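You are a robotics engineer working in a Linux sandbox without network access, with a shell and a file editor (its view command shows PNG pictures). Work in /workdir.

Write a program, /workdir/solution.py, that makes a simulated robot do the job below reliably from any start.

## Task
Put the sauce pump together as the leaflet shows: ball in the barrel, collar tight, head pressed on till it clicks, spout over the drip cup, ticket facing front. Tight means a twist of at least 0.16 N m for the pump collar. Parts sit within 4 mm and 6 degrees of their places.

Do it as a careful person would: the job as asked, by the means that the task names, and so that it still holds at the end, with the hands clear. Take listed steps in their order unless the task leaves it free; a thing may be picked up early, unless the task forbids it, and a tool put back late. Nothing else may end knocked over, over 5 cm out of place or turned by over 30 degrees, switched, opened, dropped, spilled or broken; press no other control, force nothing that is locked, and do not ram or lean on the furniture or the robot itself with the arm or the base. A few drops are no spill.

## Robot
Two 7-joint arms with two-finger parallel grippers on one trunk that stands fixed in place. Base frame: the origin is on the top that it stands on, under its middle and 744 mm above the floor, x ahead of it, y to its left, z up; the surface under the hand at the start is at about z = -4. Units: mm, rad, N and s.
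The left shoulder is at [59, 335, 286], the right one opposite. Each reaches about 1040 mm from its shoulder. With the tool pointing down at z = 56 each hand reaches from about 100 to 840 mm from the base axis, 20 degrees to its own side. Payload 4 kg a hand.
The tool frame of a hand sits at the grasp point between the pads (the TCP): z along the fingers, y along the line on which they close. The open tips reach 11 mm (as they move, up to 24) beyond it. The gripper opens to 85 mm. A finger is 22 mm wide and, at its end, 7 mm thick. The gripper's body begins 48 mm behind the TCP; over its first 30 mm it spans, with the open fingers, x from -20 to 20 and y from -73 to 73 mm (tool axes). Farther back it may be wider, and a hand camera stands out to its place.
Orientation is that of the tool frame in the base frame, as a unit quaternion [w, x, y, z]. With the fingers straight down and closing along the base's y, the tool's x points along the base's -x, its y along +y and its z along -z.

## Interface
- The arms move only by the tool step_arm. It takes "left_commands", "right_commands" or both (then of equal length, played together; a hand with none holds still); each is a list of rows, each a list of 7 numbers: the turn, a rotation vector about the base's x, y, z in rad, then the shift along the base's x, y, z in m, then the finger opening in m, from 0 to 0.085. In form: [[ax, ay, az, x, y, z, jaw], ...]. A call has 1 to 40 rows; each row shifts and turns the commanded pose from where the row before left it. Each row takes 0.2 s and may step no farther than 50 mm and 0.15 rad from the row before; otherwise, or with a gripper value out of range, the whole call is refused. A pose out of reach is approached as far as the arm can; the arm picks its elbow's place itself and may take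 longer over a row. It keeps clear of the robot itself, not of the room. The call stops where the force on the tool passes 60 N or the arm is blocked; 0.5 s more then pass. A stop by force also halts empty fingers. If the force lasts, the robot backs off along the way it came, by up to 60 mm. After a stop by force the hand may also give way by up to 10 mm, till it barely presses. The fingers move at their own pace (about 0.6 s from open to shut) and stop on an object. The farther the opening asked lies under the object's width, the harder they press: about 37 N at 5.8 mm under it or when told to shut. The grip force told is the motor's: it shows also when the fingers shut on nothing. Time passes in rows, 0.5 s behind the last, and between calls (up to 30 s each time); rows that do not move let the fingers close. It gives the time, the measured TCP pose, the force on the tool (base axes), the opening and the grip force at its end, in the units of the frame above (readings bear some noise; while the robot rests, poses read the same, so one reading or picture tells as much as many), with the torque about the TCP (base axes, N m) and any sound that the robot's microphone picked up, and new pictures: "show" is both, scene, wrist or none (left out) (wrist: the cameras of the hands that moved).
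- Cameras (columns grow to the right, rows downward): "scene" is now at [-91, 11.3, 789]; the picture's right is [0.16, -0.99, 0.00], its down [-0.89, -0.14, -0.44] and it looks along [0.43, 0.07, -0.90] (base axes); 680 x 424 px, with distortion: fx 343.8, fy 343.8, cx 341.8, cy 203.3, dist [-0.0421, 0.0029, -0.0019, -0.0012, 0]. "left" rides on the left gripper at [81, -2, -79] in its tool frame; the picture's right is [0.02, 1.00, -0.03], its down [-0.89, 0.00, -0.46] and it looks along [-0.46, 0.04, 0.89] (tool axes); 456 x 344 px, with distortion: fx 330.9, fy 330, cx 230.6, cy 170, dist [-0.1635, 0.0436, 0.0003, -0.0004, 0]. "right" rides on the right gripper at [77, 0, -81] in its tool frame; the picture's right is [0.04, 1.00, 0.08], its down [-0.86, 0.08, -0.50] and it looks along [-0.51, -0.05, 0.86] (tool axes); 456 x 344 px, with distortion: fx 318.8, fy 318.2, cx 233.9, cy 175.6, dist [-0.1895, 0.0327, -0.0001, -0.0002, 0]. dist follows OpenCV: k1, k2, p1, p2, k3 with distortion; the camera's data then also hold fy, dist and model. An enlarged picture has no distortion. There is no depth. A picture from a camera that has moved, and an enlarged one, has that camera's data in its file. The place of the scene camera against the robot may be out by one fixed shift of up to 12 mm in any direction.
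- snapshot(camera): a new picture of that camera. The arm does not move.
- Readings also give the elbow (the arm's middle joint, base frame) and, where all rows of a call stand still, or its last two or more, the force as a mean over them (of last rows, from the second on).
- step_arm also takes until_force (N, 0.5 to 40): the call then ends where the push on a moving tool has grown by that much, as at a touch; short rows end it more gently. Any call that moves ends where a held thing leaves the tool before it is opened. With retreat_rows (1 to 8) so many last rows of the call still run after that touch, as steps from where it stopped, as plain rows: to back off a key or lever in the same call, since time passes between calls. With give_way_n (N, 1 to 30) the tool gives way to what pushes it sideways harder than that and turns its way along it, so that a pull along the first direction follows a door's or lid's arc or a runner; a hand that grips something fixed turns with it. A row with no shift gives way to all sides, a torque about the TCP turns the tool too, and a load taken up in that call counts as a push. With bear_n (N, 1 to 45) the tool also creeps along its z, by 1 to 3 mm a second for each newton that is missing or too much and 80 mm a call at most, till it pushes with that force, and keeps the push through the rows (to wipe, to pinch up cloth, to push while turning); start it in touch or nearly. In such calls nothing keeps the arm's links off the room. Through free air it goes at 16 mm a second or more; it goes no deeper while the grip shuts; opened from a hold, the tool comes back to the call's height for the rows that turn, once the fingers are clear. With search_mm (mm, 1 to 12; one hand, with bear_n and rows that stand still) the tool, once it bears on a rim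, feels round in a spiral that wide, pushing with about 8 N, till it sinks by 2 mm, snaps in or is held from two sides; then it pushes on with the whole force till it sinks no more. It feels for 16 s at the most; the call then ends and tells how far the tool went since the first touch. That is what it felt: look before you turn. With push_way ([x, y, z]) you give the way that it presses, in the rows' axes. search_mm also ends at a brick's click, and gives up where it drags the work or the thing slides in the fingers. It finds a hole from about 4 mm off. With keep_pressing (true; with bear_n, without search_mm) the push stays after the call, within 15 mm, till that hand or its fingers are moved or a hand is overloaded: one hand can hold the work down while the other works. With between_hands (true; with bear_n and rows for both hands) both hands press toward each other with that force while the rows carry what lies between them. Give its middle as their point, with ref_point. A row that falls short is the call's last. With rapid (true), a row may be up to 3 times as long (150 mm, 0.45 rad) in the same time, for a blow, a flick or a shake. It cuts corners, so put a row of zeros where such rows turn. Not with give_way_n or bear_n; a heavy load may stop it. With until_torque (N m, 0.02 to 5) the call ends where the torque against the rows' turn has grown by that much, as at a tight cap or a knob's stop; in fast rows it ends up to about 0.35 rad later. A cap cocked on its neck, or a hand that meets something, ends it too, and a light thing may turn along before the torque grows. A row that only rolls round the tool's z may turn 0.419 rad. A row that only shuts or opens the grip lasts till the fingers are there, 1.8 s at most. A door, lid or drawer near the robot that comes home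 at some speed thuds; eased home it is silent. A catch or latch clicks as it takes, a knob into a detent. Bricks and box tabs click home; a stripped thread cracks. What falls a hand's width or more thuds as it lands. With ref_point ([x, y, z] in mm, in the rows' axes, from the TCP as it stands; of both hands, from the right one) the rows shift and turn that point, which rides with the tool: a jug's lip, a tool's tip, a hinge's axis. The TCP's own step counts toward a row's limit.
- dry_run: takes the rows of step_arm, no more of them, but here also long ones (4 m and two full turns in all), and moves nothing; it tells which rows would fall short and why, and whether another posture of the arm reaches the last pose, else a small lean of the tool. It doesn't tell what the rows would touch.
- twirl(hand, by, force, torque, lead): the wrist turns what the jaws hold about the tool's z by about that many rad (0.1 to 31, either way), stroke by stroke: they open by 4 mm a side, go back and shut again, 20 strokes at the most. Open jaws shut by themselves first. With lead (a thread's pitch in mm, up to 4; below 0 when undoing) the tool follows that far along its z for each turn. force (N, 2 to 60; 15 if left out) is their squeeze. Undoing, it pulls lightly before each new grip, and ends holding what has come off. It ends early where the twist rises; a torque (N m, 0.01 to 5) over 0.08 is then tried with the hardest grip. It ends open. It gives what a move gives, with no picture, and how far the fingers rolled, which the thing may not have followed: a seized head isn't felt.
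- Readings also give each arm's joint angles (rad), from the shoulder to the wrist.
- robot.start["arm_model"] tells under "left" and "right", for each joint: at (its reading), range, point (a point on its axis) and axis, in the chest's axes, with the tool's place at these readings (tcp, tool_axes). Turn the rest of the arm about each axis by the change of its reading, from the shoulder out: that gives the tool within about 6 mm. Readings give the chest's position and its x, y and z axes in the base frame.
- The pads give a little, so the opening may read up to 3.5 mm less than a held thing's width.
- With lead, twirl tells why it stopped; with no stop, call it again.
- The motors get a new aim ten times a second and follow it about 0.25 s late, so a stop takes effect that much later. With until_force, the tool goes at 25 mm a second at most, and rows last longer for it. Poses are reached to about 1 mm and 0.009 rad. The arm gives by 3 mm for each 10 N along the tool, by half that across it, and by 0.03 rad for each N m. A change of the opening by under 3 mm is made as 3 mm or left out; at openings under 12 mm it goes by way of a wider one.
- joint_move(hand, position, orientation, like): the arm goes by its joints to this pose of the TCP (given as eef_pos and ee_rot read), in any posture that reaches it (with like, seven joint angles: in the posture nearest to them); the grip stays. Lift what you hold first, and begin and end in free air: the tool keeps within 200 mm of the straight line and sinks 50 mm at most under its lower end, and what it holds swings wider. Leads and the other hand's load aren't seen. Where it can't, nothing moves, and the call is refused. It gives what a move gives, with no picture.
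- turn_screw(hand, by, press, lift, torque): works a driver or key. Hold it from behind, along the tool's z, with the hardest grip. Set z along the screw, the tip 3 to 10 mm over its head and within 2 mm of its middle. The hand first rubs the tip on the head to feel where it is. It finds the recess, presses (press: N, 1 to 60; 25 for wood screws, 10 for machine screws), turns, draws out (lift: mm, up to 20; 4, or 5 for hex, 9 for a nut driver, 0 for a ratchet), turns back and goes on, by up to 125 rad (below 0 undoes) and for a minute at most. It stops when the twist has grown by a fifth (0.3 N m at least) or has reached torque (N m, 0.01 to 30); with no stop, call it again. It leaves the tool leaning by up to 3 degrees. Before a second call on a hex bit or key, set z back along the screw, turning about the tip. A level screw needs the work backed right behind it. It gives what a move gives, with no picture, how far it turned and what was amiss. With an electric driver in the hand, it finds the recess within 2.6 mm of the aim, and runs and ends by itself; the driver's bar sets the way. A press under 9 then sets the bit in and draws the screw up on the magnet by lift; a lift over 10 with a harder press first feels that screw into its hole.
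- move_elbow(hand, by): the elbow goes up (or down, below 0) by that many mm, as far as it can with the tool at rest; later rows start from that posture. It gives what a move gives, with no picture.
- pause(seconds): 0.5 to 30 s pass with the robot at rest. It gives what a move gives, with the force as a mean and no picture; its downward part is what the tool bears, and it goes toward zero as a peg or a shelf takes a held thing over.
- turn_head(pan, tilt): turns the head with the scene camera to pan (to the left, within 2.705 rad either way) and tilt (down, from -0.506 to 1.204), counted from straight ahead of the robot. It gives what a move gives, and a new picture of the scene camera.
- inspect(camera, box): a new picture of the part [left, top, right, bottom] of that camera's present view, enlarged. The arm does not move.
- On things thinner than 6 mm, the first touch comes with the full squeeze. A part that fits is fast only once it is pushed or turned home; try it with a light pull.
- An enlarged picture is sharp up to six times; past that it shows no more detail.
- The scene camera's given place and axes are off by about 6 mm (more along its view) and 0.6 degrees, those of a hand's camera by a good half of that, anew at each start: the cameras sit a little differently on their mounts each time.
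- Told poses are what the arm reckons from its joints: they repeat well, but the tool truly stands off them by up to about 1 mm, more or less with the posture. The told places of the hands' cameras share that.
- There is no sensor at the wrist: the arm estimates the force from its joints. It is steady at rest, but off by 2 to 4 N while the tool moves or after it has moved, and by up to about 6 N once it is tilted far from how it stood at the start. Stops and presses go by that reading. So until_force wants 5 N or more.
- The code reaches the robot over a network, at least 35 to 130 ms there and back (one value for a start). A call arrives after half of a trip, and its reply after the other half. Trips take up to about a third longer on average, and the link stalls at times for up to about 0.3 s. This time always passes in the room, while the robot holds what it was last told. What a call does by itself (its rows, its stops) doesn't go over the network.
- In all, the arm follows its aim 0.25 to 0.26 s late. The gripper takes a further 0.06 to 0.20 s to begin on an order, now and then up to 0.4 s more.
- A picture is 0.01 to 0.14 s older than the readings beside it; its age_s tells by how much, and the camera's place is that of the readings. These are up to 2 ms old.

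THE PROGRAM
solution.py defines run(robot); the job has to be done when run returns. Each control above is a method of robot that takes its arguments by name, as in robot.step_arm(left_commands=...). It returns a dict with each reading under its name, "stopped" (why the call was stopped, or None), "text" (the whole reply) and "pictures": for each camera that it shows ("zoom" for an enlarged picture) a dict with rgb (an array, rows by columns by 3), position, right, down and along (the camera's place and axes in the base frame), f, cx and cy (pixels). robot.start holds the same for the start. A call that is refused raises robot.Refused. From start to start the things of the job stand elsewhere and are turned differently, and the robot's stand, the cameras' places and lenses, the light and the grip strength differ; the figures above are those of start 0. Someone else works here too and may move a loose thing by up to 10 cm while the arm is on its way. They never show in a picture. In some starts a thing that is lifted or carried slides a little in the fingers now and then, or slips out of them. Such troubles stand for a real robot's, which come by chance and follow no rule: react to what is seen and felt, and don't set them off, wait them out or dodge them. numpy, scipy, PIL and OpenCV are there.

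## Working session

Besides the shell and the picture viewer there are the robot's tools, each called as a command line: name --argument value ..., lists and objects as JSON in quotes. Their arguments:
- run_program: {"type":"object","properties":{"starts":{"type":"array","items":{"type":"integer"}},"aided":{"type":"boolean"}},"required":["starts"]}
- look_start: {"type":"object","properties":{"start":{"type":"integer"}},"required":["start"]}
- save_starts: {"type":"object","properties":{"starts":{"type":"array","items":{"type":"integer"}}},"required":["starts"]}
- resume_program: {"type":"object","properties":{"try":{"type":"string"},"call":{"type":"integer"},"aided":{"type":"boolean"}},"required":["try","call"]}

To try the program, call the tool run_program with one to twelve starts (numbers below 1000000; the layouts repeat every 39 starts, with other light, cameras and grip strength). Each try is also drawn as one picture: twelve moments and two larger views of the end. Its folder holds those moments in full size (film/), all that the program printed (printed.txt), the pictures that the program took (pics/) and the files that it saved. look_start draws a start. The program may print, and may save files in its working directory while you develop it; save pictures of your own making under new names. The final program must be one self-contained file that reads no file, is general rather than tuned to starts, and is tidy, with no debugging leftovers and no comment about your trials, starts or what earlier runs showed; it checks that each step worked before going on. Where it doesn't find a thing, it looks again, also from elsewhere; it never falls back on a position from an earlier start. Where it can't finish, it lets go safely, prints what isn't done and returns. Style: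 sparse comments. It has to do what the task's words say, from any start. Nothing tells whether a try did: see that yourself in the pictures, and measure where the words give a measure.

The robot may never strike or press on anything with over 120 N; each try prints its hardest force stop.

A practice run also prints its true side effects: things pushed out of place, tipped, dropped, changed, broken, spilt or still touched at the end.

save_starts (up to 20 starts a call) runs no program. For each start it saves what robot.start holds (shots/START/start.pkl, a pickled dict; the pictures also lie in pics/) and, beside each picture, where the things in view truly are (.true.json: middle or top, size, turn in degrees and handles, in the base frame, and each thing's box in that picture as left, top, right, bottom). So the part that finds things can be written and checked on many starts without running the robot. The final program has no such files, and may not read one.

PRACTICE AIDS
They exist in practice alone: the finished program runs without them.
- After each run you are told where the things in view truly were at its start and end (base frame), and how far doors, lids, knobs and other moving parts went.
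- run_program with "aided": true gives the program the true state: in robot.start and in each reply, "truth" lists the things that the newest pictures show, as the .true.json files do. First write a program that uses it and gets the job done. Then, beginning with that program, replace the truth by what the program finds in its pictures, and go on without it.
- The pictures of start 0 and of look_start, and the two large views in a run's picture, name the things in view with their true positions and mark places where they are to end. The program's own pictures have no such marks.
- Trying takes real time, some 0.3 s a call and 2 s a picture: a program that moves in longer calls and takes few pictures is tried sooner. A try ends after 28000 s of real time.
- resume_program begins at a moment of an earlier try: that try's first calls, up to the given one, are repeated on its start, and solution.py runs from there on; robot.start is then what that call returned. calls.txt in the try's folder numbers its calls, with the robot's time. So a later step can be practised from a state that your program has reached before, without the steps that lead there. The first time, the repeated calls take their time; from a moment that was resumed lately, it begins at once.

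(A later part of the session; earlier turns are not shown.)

```bash
cd /workdir && ls && wc -l src/* && cat src/80_task*
```

```text
__pycache__
a.txt
ap.sh
b.txt
ba.py
ba0.pkl
ba2.py
build.py
col.pkl
dev.py
drop.json
ds.py
ed.py
ev.sh
fl.py
hooks.py
jd.py
mont.py
mv.py
neg.py
o.sh
ov.py
p_find.py
p_survey.py
pc.py
pics
probe2.py
probe_lib.py
pv.py
r.sh
rm.py
runs
sh.py
shots
sm.sh
solution.py
src
st.py
start0
t1.py
t10.py
t11.py
t12.py
t13.py
t14.py
t15.py
t16.py
t16b.py
t17.py
t18.py
t19.py
t2.py
t20.py
t21.py
t22.py
t23.py
t24.py
t25.py
t26.py
t27.py
t28.py
t29.py
t3.py
t30.py
t31.py
t32.py
t33.py
t34.py
t4.py
t5.py
t6.py
t7.py
t8.py
t9.py
truth.py
v
   386 src/10_geometry.py
   136 src/20_models.py
   374 src/30_vision.py
   179 src/40_world.py
   239 src/50_robot.py
   160 src/55_motion.py
   273 src/60_sight.py
   107 src/70_plan.py
   374 src/80_task.py
  2228 total
# ---------------------------------------------------------------- the job

# The leaflet's steps: the part, the thing that takes it and its place there; the heights over that place
# at which it is lined up and from which on it is caught there; and the push in N that it is set in with.
Step = namedtuple("Step", "part parent place hover catch push")
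STEPS = [
    Step("pot", "stand", (0, 0, 5.3), 90, 0, 6),
    Step("lid", "pot", (0, 0, 95.2), 25, 0, 6),
    Step("barrel", "lid", (0, 0, -85.5), 128, 0, 6),
    Step("ball", "lid", (0, 0, -25.5), 84, 0, 6),
    Step("spring", "lid", (0, 0, -10.5), 66, 0, 6),
    Step("plunger", "lid", (0, 0, 25.5), 31, 13, 18),
    Step("collar", "lid", (0, 0, 17.2), 86, 14, 6),
    Step("head", "lid", (0, 0, 82.7), 21, 5, 18),
    Step("cup", "stand", (-95, 0, 5.3), 15, 0, 6),
    Step("ticket", "stand", (-48.6, -100, 7), 24, 0, 6),
]
PARTS = [step.part for step in STEPS]
HIDDEN = "ball", "spring"
TOUCH = 6.0

Home = namedtuple("Home", "at tool")  # the poses of a part and of the tool when it was picked up


class Seat:
    """The pose that a part is to take, and the height that the fingers have to stay above."""

    def __init__(self, step, at, symmetry, rim):
        self.step, self.at, self.symmetry, self.rim = step, at, symmetry, rim

    def tool_pose(self, at, tool, jaw):
        T = at @ tool
        return shifted(T, EZ * max(0, self.rim + 1.5 - hand_model("hand", jaw).moved(T).foot))

    def options(self, arm, tool, jaw):
        if self.step.push > TOUCH and norm(tool[:2, 3]) > 30:
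            return []
        poses = [at @ tool for at in spins(self.at, self.symmetry)]
        rise = (self.tool_pose(self.at, tool, jaw) - poses[0])[:3, 3]
        return [(arm, shifted(T, rise)) for T in poses]

    def miss(self, body):
        """How far a body's top is off sideways and upward, and by what angle it is turned."""
        error = inverse(nearest_spin(self.at, body.at, self.symmetry)) @ body.at
        top = EZ * body.height
        offset = apply(error, top) - top
        return norm(offset[:2]), offset[2], norm(rotvec_of(error[:3, :3]))


class Job:
    def __init__(self, robot):
        self.rig, self.world = Rig(robot), World()
        self.mover = Mover(self.rig, self.world)
        self.sight = Sight(self.rig, self.world, self.mover)
        self.done, self.homes, self.fastened = [], {}, set()

    def seat(self, step):
        parent, place = self.world[step.parent], np.multiply(step.place, self.world.scale)
        origin, yaw = apply(parent.at, (*place[:2], parent.height)) + EZ * (place[2] - parent.height), parent.yaw
        if step.part == "head":
            yaw = heading(origin - self.seated("cup").origin)
        rim = parent.top if step.part in (*HIDDEN, "plunger") else self.world.table
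        return Seat(step, upright(origin, yaw), symmetry_of(step.part), rim)

    def loose_seat(self, name, at):
        return Seat(Step(name, None, None, 50, 0, TOUCH), at, 1, self.world.table)

    def seated(self, name):
        return Body(name, SHAPES[name], self.seat(STEPS[PARTS.index(name)]).at, self.world.scale)

    def pick(self, name, seat):
        """Takes a part, if possible in a grip that suits its seat."""
        for _ in range(4):
            body = self.world[name]
            plan = seat and plan_transfer(self.mover, body, seat) or plan_transfer(self.mover, body, None)
            if not plan:
                if is_near(self.sight.refresh(name).at, body.at, 4, 0.5):
                    self.drag(self.world[name])
                raise Trouble(f"there was no way to grip the {name}")
            arm, grip = plan.arm, plan.grip
            lift = EZ * (body.top + 20 - hand_model("hand", grip.jaw).moved(plan.pick).foot)
            self.mover.bring(arm, shifted(plan.pick, lift), grip.jaw)
            seen = self.sight.refresh(name)
            target = nearest_spin(seen.at, body.at, symmetry_of(name)) @ inverse(body.at) @ plan.pick
            if is_near(shifted(target, lift), arm.aim, 5, 0.1):
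                break
        else:
            raise Trouble(f"the {name} does not stay in one place")
        arm.move([shifted(target, lift)])
        if hand_model("hand", grip.width).moved(target).foot < seen.foot + 1:
            ground = shifted(target, EZ * (seen.foot - hand_model("hand", grip.jaw).moved(target).foot))
            error = EZ * np.clip(arm.lower(shifted(ground, -6 * EZ), TOUCH) - 6, -3, 3)
            target, seen = shifted(target, error), seen.moved(shifted(seen.at, error))
        if arm.lower(target, TOUCH + 2) < 2:
            arm.set_jaw(max(grip.width - 6, 0))
        if not arm.is_gripping or abs(arm.opening - grip.width) > 4:
            self.mover.failures.append((arm, target))
            arm.set_jaw(grip.jaw)
            arm.move([shifted(target, lift)], stride=15)
            raise Trouble(f"the fingers did not get hold of the {name}")
        arm.load = seen.moved(inverse(target) @ seen.at)
        self.homes[name] = Home(self.world.bodies.pop(name).at, target)
        arm.move([shifted(target, lift)], stride=12)
        return arm

    def line_up(self, arm, seat, T):
        """Holds the part over its seat, measures both, and returns the seat and the tool's pose at it."""
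        for attempt in range(5):
            at = nearest_spin(seat.at, T @ arm.load.at, seat.symmetry)
            hover = shifted(at, EZ * seat.step.hover * self.world.scale) @ inverse(arm.load.at)
            settled = attempt and is_near(hover, arm.aim, 2, 0.02 * attempt)
            if is_near(hover, shifted(arm.aim, EZ * (hover - arm.aim)[2, 3]), 10, 0.2):
                arm.move([hover], stride=15)
            else:
                self.mover.bring(arm, hover)
            if not arm.is_gripping:
                raise Trouble(f"the {arm.load.name} slipped out")
            if settled:
                return seat, seat.tool_pose(at, inverse(arm.load.at), arm.opening)
            before = arm.load.at
            self.sight.measure_held(arm, seat.step.parent)
            log('slide',(arm.load.at-before)[:3,3],np.degrees(rotvec_of(arm.load.at[:3,:3]@before[:3,:3].T)))
            if not is_near(arm.load.at, before, 40, 0.2):
                raise Trouble(f"the {arm.load.name} has turned in the fingers")
            seat = self.seat(seat.step) if seat.step.parent else seat
        raise Trouble(f"the {arm.load.name} does not line up")

    def insert(self, arm, seat, T):
        """Lowers the held part into a seat. Returns whether it has yet to fall the rest of the way."""
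        step = seat.step
        for attempt in range(3):
            seat, T = self.line_up(arm, seat, T)
            falls = seat.miss(arm.load.moved(T @ arm.load.at))[1] > 1
            bottom = T if falls else shifted(T, -5 * EZ)
            arm.lower(bottom, TOUCH)
            log('GAP',(arm.at - T)[2, 3])
            if attempt and (arm.at - T)[2, 3] > step.catch + 2:
                arm.follow([], rest=2, bear_n=TOUCH + 4 * attempt, search_mm=3, push_way=[0, 0, -1])
                bottom = shifted(arm.aim, EZ * (bottom - arm.aim)[2, 3])
                arm.lower(bottom, TOUCH)
            gap = (arm.at - T)[2, 3]
            if step.push > TOUCH:
                arm.push(bottom, step.push + 5 * attempt)
                with suppress(Trouble):
                    self.sight.measure_held(arm, step.parent)
                gap = 0 if self.rig.clicked else seat.miss(arm.held)[1]
            if gap <= step.catch + 2:
                return falls
            arm.rise(8)
        raise Trouble(f"the {step.part} does not go in")

    def deliver(self, arm, seat):
        """Puts the held part into a seat, or aside if this grip does not allow that."""
        for gap in 14, 6:
            jaw = max(arm.opening + gap, 12.5)
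            T = self.mover.best_pose(seat.options(arm, inverse(arm.load.at), arm.opening), jaw)[2]
            if T is not None:
                falls = self.insert(arm, seat, T)
                body = self.let_go(arm, jaw)
                if falls:
                    self.world.put(body.moved(nearest_spin(seat.at, body.at, 0)))
                return
        self.set_down(arm, seat)

    def set_down(self, arm, seat=None):
        """Lowers the held part onto a free place, if possible one from where it can be taken to its seat."""
        load, jaw, options = arm.load, max(arm.opening + 12, 12.5), []
        body = load.moved(self.homes[load.name].tool @ load.at if load.name in SLENDER else pose(R=righted(load)))
        centred = shifted(body.at, -np.r_[body.middle[:2], body.foot])
        spots = self.world.free_spots(body.reach + 20)
        for at in [at @ centred for spot in spots for at in spins(pose(spot), 8)]:
            T = at @ inverse(load.at)
            option = arm, shifted(T, EZ * max(self.world.table + 1.2 - hand_model("hand", jaw).moved(T).foot, 0))
            if self.mover.best_pose([option], jaw, limit=6)[1]:
                options.append(option)
                if seat and len(options) < 16 and plan_transfer(self.mover, load.moved(at), seat):
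                    options = [option]
                    break
        _, T = self.mover.visit(options, jaw, lift=30)
        if load.name == "ticket":
            _, T = self.line_up(arm, self.loose_seat(load.name, T @ load.at), T)
        arm.lower(shifted(T, -2 * EZ), TOUCH)
        self.sight.refresh(self.let_go(arm, jaw).name)

    def let_go(self, arm, jaw):
        body, arm.load = arm.held, None
        self.world.put(body)
        arm.set_jaw(jaw)
        arm.draw_back(max(body.top + 20 - arm.bodies()[0].foot, 20))
        return body

    def put_back(self, arm):
        """Gets rid of a held part: where it stood before, on a free place, or straight down."""
        name = arm.load.name
        with suppress(Trouble):
            self.deliver(arm, self.loose_seat(name, self.homes[name].at))
        if arm.load:
            with suppress(Trouble):
                self.set_down(arm)
        if arm.load:
            arm.lower(shifted(arm.aim, EZ * (self.world.table - arm.held.foot)), TOUCH)
            self.let_go(arm, arm.opening + 12)

    def from_above(self, at, symmetry, opening, jaw, ignored, lift):
        """Brings a hand straight over a pose. Returns it and the tool pose that puts its fingertips there."""
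        poses = [spin @ pose(EZ * fingertip(opening), DOWN) for spin in spins(at, symmetry)]
        return self.mover.visit(list(itertools.product(self.rig.arms, poses)), jaw, ignored, lift)

    def straddle(self, body, at):
        """Sets the open fingers round a part of the pump that is to be turned about an upright pose."""
        hold = HOLDS[body.name][0]
        width, tips = hold.width * body.scale, shifted(at, EZ * hold.floor * body.scale)
        arm, T = self.from_above(tips, 2 * symmetry_of(body.name), width, width + 16, [body.name, "lid"], 35)
        if arm.lower(T, TOUCH + 2) > 2:
            arm.rise(35)
            raise Trouble(f"the fingers met something on their way to the {body.name}")
        return arm, width

    def tighten(self, collar):
        arm, _ = self.straddle(collar, pose(collar.origin))
        reply = self.rig.call("twirl", hand=arm.side, by=24, force=25, torque=0.4, lead=4)
        arm.aim, arm.samples, arm.jaw = arm.at, 1, min(arm.opening, 85.0)
        if "rose to the torque" in reply["text"]:
            self.fastened.add("collar")
        arm.rise(40)
        self.sight.update(self.world["lid"])

    def press(self, body, seat):
        """Presses a part home from the top with shut fingertips."""
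        arm, T = self.from_above(shifted(seat.at, EZ * (body.top - seat.at[2, 3])), 0, 0, 0, [body.name], 20)
        bottom = shifted(T, EZ * (seat.at[2, 3] + body.height - body.top - 5))
        arm.lower(bottom, TOUCH)
        arm.push(bottom, 44)
        arm.move([shifted(T, 25 * EZ)], stride=15)
        arm.set_jaw(60)
        if body.name == "head" and not self.rig.clicked:
            raise Trouble("it did not click")

    def drag(self, body):
        """Slides a part under the shut fingertips to where there is more room round it."""
        way = self.world.way_out(body, self.rig.fixtures)
        arm, T = self.from_above(pose((*body.middle[:2], body.top)), 0, 0, 0, [body.name], 15)
        arm.lower(shifted(T, EZ * (body.foot - body.top)), TOUCH)
        arm.follow([shifted(arm.aim, way)], stride=3, bear_n=TOUCH)
        arm.rise(15 + (T - arm.aim)[2, 3])
        self.world.put(body.moved(shifted(body.at, way)))
        self.mover.park(arm)
        self.sight.refresh(body.name)

    def swivel(self, head, angle):
        arm, width = self.straddle(head, upright(head.origin, head.yaw))
        arm.set_jaw(width - 3)
        arm.move([pose(arm.aim[:3, 3], turn(EZ * angle) @ arm.aim[:3, :3])])
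        arm.set_jaw(width + 16)
        arm.rise(40)

    def clear_way(self, step):
        """Puts aside the loose parts that lie where this one has to go."""
        ghost = self.seated(step.part)
        blockers = [body for body in self.world.without(step.part, *self.done) if step.parent == "stand"
                    and body.name in PARTS and ghost.clearance(body.cloud * (1, 1, 0) + EZ * ghost.foot) < 4]
        for body in sorted(blockers, key=lambda body: not plan_transfer(self.mover, body, None)):
            self.set_down(self.pick(body.name, None))

    def locate(self, step):
        """Where a part is. One that was put in its seat or lost on the way is looked for there first."""
        name, seat = step.part, self.seat(step)
        body, seated = self.world.bodies.get(name), self.seated(name)
        if body and seat.miss(body)[0] > 15:
            return body
        if name in HIDDEN:
            if name in self.sight.contents(self.seated("barrel")):
                self.world.put(seated)
                return seated
        elif body:
            return self.sight.refresh(name)
        elif name in self.homes and self.sight.update(seated, Sight.SURE):
            return self.world[name]
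        return self.sight.search(name)

    def advance(self, step):
        """Does the next thing that a step needs. Returns whether it is complete."""
        name = step.part
        for arm in self.rig.arms:
            if arm.load and arm.load.name == name:
                self.deliver(arm, self.seat(step))
            elif arm.load:
                self.set_down(arm)
        body, seat = self.locate(step), self.seat(step)
        aside, above, angle = seat.miss(body)
        log('miss',name,round(aside,1),round(above,1),round(np.degrees(angle),1))
        askew = wrap(heading(seat.at[:3, 0]) - body.yaw)
        caught = step.catch and aside < 12 and body.axis[2] > 0.98 and -12 < above < step.catch + 3
        if caught and self.rig.clicked:
            self.fastened.add(name)
        if not caught and (aside > 3.5 or angle > 0.075 or abs(above) > 3.5):
            self.sight.check([part for part in PARTS if part != name and part not in self.done])
            self.clear_way(step)
            self.deliver(self.pick(name, seat), seat)
        elif name == "collar" and (above > 3 or name not in self.fastened):
            self.tighten(body)
        elif caught and (above > 5 if name in self.fastened else above > 3.5 or name == "head"):
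            self.press(body, seat)
        elif name == "head" and abs(askew) > 0.05:
            self.swivel(body, askew)
        else:
            self.world.put(body.moved(shifted(body.at, -above * EZ)))
            return True
        return False

    def install(self, step):
        troubles = []
        for _ in range(14):
            try:
                if self.advance(step):
                    return
            except Trouble as trouble:
                print(f"Trouble with the {step.part}: {trouble}.")
                troubles.append(str(trouble))
                self.check_grip(give_up=len(troubles) % 3 == 0)
                if troubles.count(troubles[-1]) == (2 if isinstance(trouble, Missing) else 4):
                    break
        raise Trouble(f"the {step.part} could not be put in its place")

    def check_grip(self, give_up):
        for arm in self.rig.arms:
            if arm.load:
                arm.set_jaw(arm.jaw)
                if not arm.is_gripping:
                    arm.load = None
                elif give_up:
                    with suppress(Trouble):
                        self.put_back(arm)

    def prepare(self):
        self.rig.turn_head(0.0, 1.02)
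        self.sight.calibrate(self.sight.survey())
        self.sight.find(["board", "pot", "lid", "barrel", "collar", "head", "cup", "ticket", "plunger", "spring", "ball"],
                        self.sight.survey())
        if "ticket" in self.world.bodies:
            ticket = self.world["ticket"]
            under = upright((*ticket.origin[:2], self.world.table), ticket.yaw)
            self.sight.update(Body("rest", SHAPES["rest"], under, self.world.scale))

    def assemble(self):
        for step in STEPS[len(self.done):]:
            self.install(step)
            self.done.append(step.part)
            if step.part in ("barrel", "plunger", "collar"):
                self.world.join(step.parent, step.part, pose(step.place))
        for step in reversed(STEPS[PARTS.index("head"):]):
            self.mover.park_all()
            self.done.remove(step.part)
            self.install(step)
            self.done.append(step.part)

    def finish(self):
        """Sets down whatever a hand still holds and takes both hands away."""
        with suppress(Trouble, Unsafe):
            self.check_grip(give_up=True)
        for arm in self.rig.arms:
            with suppress(Trouble, Unsafe):
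                self.mover.park(arm)


def run(robot):
    job = Job(robot)
    try:
        job.prepare()
        job.assemble()
    except (Trouble, Unsafe) as trouble:
        print(f"Stopped because {trouble}. Not done: {', '.join(part for part in PARTS if part not in job.done)}.")
    finally:
        job.finish()
```

```bash
cd /workdir && cat src/70_plan* src/55_motion*
```

```text
# ---------------------------------------------------------------- choosing a hand and a grip

# Where a part is held: the point between the pads, the closing direction, the width there,
# how far along the part the fingertips go, and a cost for holds that are meant for tight places.
Hold = namedtuple("Hold", "point across width floor cost", defaults=[0.0])
HOLDS = {
    "pot": [Hold((0, 48.4, 92), EY, 3, 80), Hold((0, -48.4, 92), EY, 3, 80, 1)],
    "lid": [Hold((0, 0, 20), level(k * PI / 8), 39.9, 11, 0.1 * k) for k in range(4)] + [Hold((0, 44.5, 1.5), EY, 3, 5)],
    "barrel": [Hold((0, 0, 124), EY, 30, 118), Hold((0, 0, 85), EY, 30, 60, 10)],
    "ball": [Hold((0, 0, 6.65), EY, 13.3, 3)],
    "spring": [Hold((0, 0, 30), EY, 20.8, 22), Hold((0, 0, 20), EY, 20.8, 9, 10)],
    "plunger": [Hold((0, 0, 46), EY, 11.5, 32), Hold((0, 0, 53), EY, 11.5, 46, 4), Hold((0, 0, 28), EY, 11.5, 15, 10),
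                Hold((0, 0, 63), EY, 8.5, 57.5, 10)],
    "collar": [Hold((0, 0, 24), EY, 50.4, 17), Hold((0, 0, 29), EY, 50.4, 27.1, 6), Hold((0, 0, 12), EY, 50.4, 3, 6)],
    "head": [Hold((0, 0, 17), EY, 32.5, 8), Hold((-94.3, 0, 5), EX, 8.4, 7.5), Hold((-35, 0, 16.4), EY, 8.4, 12, 20),
             Hold((-30, 0, 16.5), EZ, 8.4, -20, 60)],
    "cup": [Hold((0, 0, 22), EY, 51.5, 11), Hold((0, 0, 8), EY, 46, 14)],
    "ticket": [Hold((0, 0, 37), EX, 3.6, 28), Hold((0, 0, 38), EY, 52.2, 16, 10)],
}
SLENDER = "barrel", "ball", "spring", "plunger"
PAD, LEAN = 11.0, 0.96
TILTS = [sign * tilt for tilt in (0, 0.21, 0.42, 0.63, 0.8, LEAN) for sign in (1, -1)][1:]

Grip = namedtuple("Grip", "cost tool width jaw")
Plan = namedtuple("Plan", "cost arm grip pick")


def is_upright(body):
    return body.axis[2] > 0.9


def symmetry_of(name):
    return 1 if name == "ticket" else LOOKS[name].symmetry


def spins(at, symmetry):
    count = symmetry or 24
    return [at @ upright(0, 2 * PI * k / count) for k in range(count)]


def nearest_spin(at, like, symmetry):
    """A pose turned about its own axis, within a symmetry, to come nearest to another."""
    R = at[:3, :3].T @ like[:3, :3]
    angle = np.arctan2(R[1, 0] - R[0, 1], R[0, 0] + R[1, 1])
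    return at @ upright(0, angle - wrap(angle, 2 * PI / symmetry) if symmetry else angle)


def pad_spots(limits, width):
    """Good points between the pads to hold a part at, each with a cost.

    No pad's corner passes the limits, which are (way in the tool's axes, distance from the point).
    """
    x, depth = np.mgrid[-10:10.1:0.5, 0.5:14.1:0.25]
    fits = np.all([PAD * abs(way[0]) - x * way[0] + depth * way[2] < limit + 0.01 for way, limit in limits], 0)
    x, depth = x[:, 0], np.where(fits, depth, 0.01).max(1)
    risk = 1 / depth + 1 / (PAD - np.abs(x))
    best = risk.argmin()
    return [(np.array([x[k], 0, fingertip(width) - depth[k]]), 2 * risk[k] + abs(x[k] - x[best]))
            for k in best + np.array([0, -8, 8, -15, 15]) if 0 <= k < len(x) and risk[k] < min(risk[best] + 0.25, 2.5)]


def grips_on(body):
    """The ways to hold a body as it lies, with the tool's pose in the body's frame, plainest first."""
    down, grips = -EZ if is_upright(body) else -body.at[2, :3], []
    for hold, side, tilt in itertools.product(HOLDS[body.name], (1, -1), TILTS):
        point, width, y = np.multiply(hold.point, body.scale), hold.width * body.scale, side * hold.across
        height = body.point(hold.point)[2] - body.foot
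        to_floor = hold.floor * body.scale - point[2]
        limits = [(EZ * np.sign(to_floor), abs(to_floor)), (down, height - min(0.2 * height, 2))]
        if abs(down @ y) < 0.45 and (to_floor < 0 or down[2] > -0.5):
            y = unit(y - down * (down @ y)) if abs(down @ y) < 0.16 else y
            z = turn(y * tilt) @ unit(down - y * (down @ y))
            R = np.column_stack([np.cross(y, z), y, z])
            for (spot, risk), gap in itertools.product(pad_spots([(way @ R, limit) for way, limit in limits], width), (7, 3)):
                cost = hold.cost + risk + 10 * tilt ** 2 + 2 * abs(tilt) + 0.5 * (7 - gap)
                grips.append(Grip(cost, pose(point - R @ spot, R), width, max(width + 2 * gap, 12.5)))
    return sorted(grips, key=lambda grip: grip.cost)


def righted(load):
    """The turn of a held body when the hand leans as far as it can toward setting it upright."""
    R = DOWN @ load.at[:3, :3]
    lean = swing(R[:, 2], EZ)
    return turn(unit(lean) * min(norm(lean), LEAN)) @ R


def plan_transfer(mover, body, seat):
    """The best way to take a body to a seat or, with no seat, to take it so that it can be set down better."""
    best = Plan(np.inf, None, None, None)
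    symmetry = symmetry_of(body.name) if abs(body.axis[2]) > 0.9 else 1
    stances = spins(nearest_spin(body.at, mover.world["stand"].at, symmetry), symmetry)
    for grip, arm in itertools.product(grips_on(body), mover.rig.arms):
        cost = grip.cost
        if not seat and body.name not in SLENDER:
            cost += 60 * max(norm(swing(-EZ, grip.tool[:3, 2])) - LEAN - (-0.15 if body.name == "ticket" else 0.3), 0)
        if cost >= best.cost or hand_model("hand", grip.jaw).moved(body.at @ grip.tool).clearance(body.cloud, 2) < 0.5:
            continue
        picking, _, pick = mover.best_pose([(arm, at @ grip.tool) for at in stances], grip.jaw, [body.name], best.cost - cost)
        placing, place = 0.0, pick
        if seat and pick is not None:
            options = seat.options(arm, grip.tool, grip.width)
            placing, _, place = mover.best_pose(options, grip.jaw, [body.name], best.cost - cost - picking)
        if place is not None:
            best = Plan(cost + picking + placing, arm, grip, pick)
    return best if best.arm else None


# ---------------------------------------------------------------- travel

class Mover:
    """Takes the hands from place to place without touching anything."""

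    ROOM, ALOFT = 22.0, 460.0
    WAYS = [EZ] + [unit(level(k * PI / 4) + slope * EZ) for slope in (1, 0) for k in range(8)]

    def __init__(self, rig, world):
        self.rig, self.world = rig, world
        self.busy, self.failures = None, []

    def gauge(self, arm, jaw):
        """A function that tells how much room a hand and its load have at a pose."""
        points = np.vstack([body.cloud for body in self.rig.bodies(arm) + self.world.without() + [arm.sweep]])
        riders = [hand_model("hand", jaw)] + ([arm.load] if arm.load else [])

        def room(T):
            bodies = [rider.moved(T @ rider.at) for rider in riders]
            return min(min(body.clearance(points, self.ROOM), body.foot - self.world.table) for body in bodies)

        return room

    def climb(self, arm, T, jaw, top):
        """Poses from T up to a height that edge away from whatever is near."""
        room = self.gauge(arm, jaw)
        path, here = [T], room(T)
        least = min(here - 1.5, 12)
        while T[2, 3] < top and len(path) < 50:
            stride, choices = np.clip(1.4 * here, 5, 30), []
            for way in self.WAYS:
                step = arm.within_reach(shifted(T, way * stride))
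                choices.append((room(step), step))
                if choices[-1][0] >= (self.ROOM if here > 4 or way is not EZ else least):
                    break
            here, T = max(choices, key=lambda choice: choice[0] + 0.3 * choice[1][2, 3])
            if here < least:
                break
            path.append(T)
        return path

    def arc(self, arm, a, b):
        """Poses from a to b that swing round the shoulder and keep the wrist off its stop."""
        start, end, roll = arm.posture(a), arm.posture(b), arm.present_posture()[3]
        start[3] = roll + wrap(start[3] - roll)
        change = end - start
        turning = np.hypot(change[0] + change[3], norm(change[4:]))
        count = int(max(turning / 0.13, norm(b[:3, 3] - a[:3, 3]) / 38)) + 1
        poses = [arm.pose_of(start + change * k / count) for k in range(1, count + 1)]
        for T, z in zip(poses, np.linspace(a[2, 3], b[2, 3], count + 1)[1:]):
            T[2, 3] = z
        return [arm.within_reach(T) for T in poses]

    def routes(self, arm, goal, jaw, heights):
        """Ways to the goal as (up, across, down), the low and roomy ones first."""
        legs = self.climb(arm, arm.aim, arm.opening, heights[-1]), self.climb(arm, goal, jaw, heights[-1])
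        room, narrow = self.gauge(arm, max(arm.opening, jaw)), []
        for height in heights:
            if all(leg[-1][2, 3] >= height for leg in legs):
                up, down = (leg[:1 + sum(T[2, 3] < height for T in leg)] for leg in legs)
                across = self.arc(arm, up[-1], down[-1])
                width, route = min(map(room, up[-1:] + across)), (up[1:], across, down[-2::-1])
                if width >= self.ROOM:
                    yield route
                elif width >= 5:
                    narrow.append((width, route))
        yield from (route for _, route in sorted(narrow, key=first, reverse=True))

    def travel(self, arm, goal, jaw=None):
        """Takes a hand to a pose. A new opening is set on the way, where there is room for it."""
        jaw = arm.jaw if jaw is None or arm.load else jaw
        if is_near(arm.aim, goal, 3, 0.03) and jaw == arm.jaw:
            return
        heights = max(arm.aim[2, 3], goal[2, 3]) + np.array([0, 15, 40, 70, 110, 150, 200, 260, 330])
        for up, across, down in itertools.islice(self.routes(arm, goal, jaw, heights), 4):
            route = up + across + down
            if arm.can_follow(route):
                if jaw != arm.jaw:
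                    arm.move(up)
                    arm.set_jaw(jaw)
                    route = across + down
                return arm.move(route)
        for up, across, down in self.routes(arm, goal, jaw, [self.ALOFT]):
            arm.move(up)
            arm.set_jaw(jaw)
            for k in 0, len(across) // 3, 2 * len(across) // 3, len(across) - 1:
                if arm.jump(across[k]) and arm.can_follow(across[k:] + down):
                    return arm.move(across[k:] + down)
        raise Trouble(f"there is no clear way for the {arm.side} hand")

    def park(self, arm):
        """Puts a hand aside, from where its camera watches the stand."""
        place = np.array([230.0, 600 * arm.sign, 350])
        out = heading(place - (self.world["stand"].origin if "stand" in self.world.bodies else (350, 0, 0)))
        self.travel(arm, pose(place, turn(level(out + PI / 2) * 0.5) @ turn(EZ * out) @ DOWN), 85.0)

    def park_all(self, besides=None):
        for arm in sorted(self.rig.arms, key=lambda arm: -abs(arm.aim[1, 3])):
            if arm is not besides:
                self.park(arm)

    def bring(self, arm, goal, jaw=None):
        """Travels with the other hand out of the way. A goal that can't be reached is avoided from then on."""
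        self.park_all(besides=arm)
        self.busy = arm
        try:
            self.travel(arm, goal, jaw)
        except Trouble:
            self.failures.append((arm, goal))
            raise

    def effort(self, arm, T):
        """How awkward a pose is for an arm."""
        roll, stretch = abs(arm.posture(T)[3]), norm(arm.wrist(T))
        if roll > 2.7 or T[2, 2] > -0.5 or not (arm.reaches(T) and arm.reaches(shifted(T, 50 * EZ))):
            return np.inf
        cost = 6 * ramp(roll, 1.5, 2.7) ** 2 + 3 * ramp(stretch, 640, 720) ** 2 + 3 * ramp(stretch, 330, 256) ** 2
        cost += 6 * ramp(T[2, 2], -0.7, -0.5)
        cost += sum(10 * ramp(np.abs(T - F)[:3, :3].max(), 0.9, 0) for other, F in self.failures
                    if other is arm and norm((T - F)[:2, 3]) < 50)
        return cost + 0.1 * roll + 0.2 * np.abs(T - arm.aim)[:3, :3].max() + 0.001 * norm((T - arm.aim)[:3, 3])

    def crowding(self, T, jaw, ignored):
        """How near a hand comes to other things at a pose or a little above, and how much they block its camera."""
        hand, bodies = hand_model("hand", jaw).moved(T), self.world.without(*ignored)
        points = np.vstack([body.cloud for body in bodies] + [body.cloud - 25 * EZ for body in bodies if body.name == "head"])
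        room = hand.clearance(points[points[:, 2] > hand.foot - 0.3], 16)
        fixed = np.vstack([body.cloud + back * T[:3, 2] for body in self.rig.fixtures for back in (0, 110)])
        room = min(room, hand.clearance(fixed) - 10)
        if room < 1.5 or hand.foot < self.world.table + 0.4:
            return np.inf
        tips = hand.point(circle(8) * 10 + EZ * fingertip(jaw))
        hidden = ~in_sight(tips, hand.point((80, 0, -80)) + 30 * EZ, bodies, 15)
        return 14 * ramp(room, 16, 1.5) ** 2 + 3 * hidden.mean()

    def best_pose(self, options, jaw, ignored=(), limit=np.inf):
        """The cheapest of some (arm, tool pose) pairs, as (cost, arm, pose)."""
        best = limit, None, None
        for effort, arm, T in sorted(((self.effort(*option), *option) for option in options), key=first):
            if effort >= best[0]:
                break
            cost = effort + self.crowding(T, jaw, ignored)
            if cost < best[0]:
                best = cost, arm, T
        return best

    def visit(self, options, jaw, ignored=(), lift=0.0):
        """Brings a hand over the best of some (arm, tool pose) pairs, and returns that pair."""
        for _ in range(4):
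            _, arm, T = self.best_pose(options, jaw, ignored)
            if arm is None:
                break
            try:
                self.bring(arm, shifted(T, lift * EZ), jaw)
                return arm, T
            except Trouble:
                options = [option for option in options if option[1] is not T]
        raise Trouble("neither hand can get there")
```

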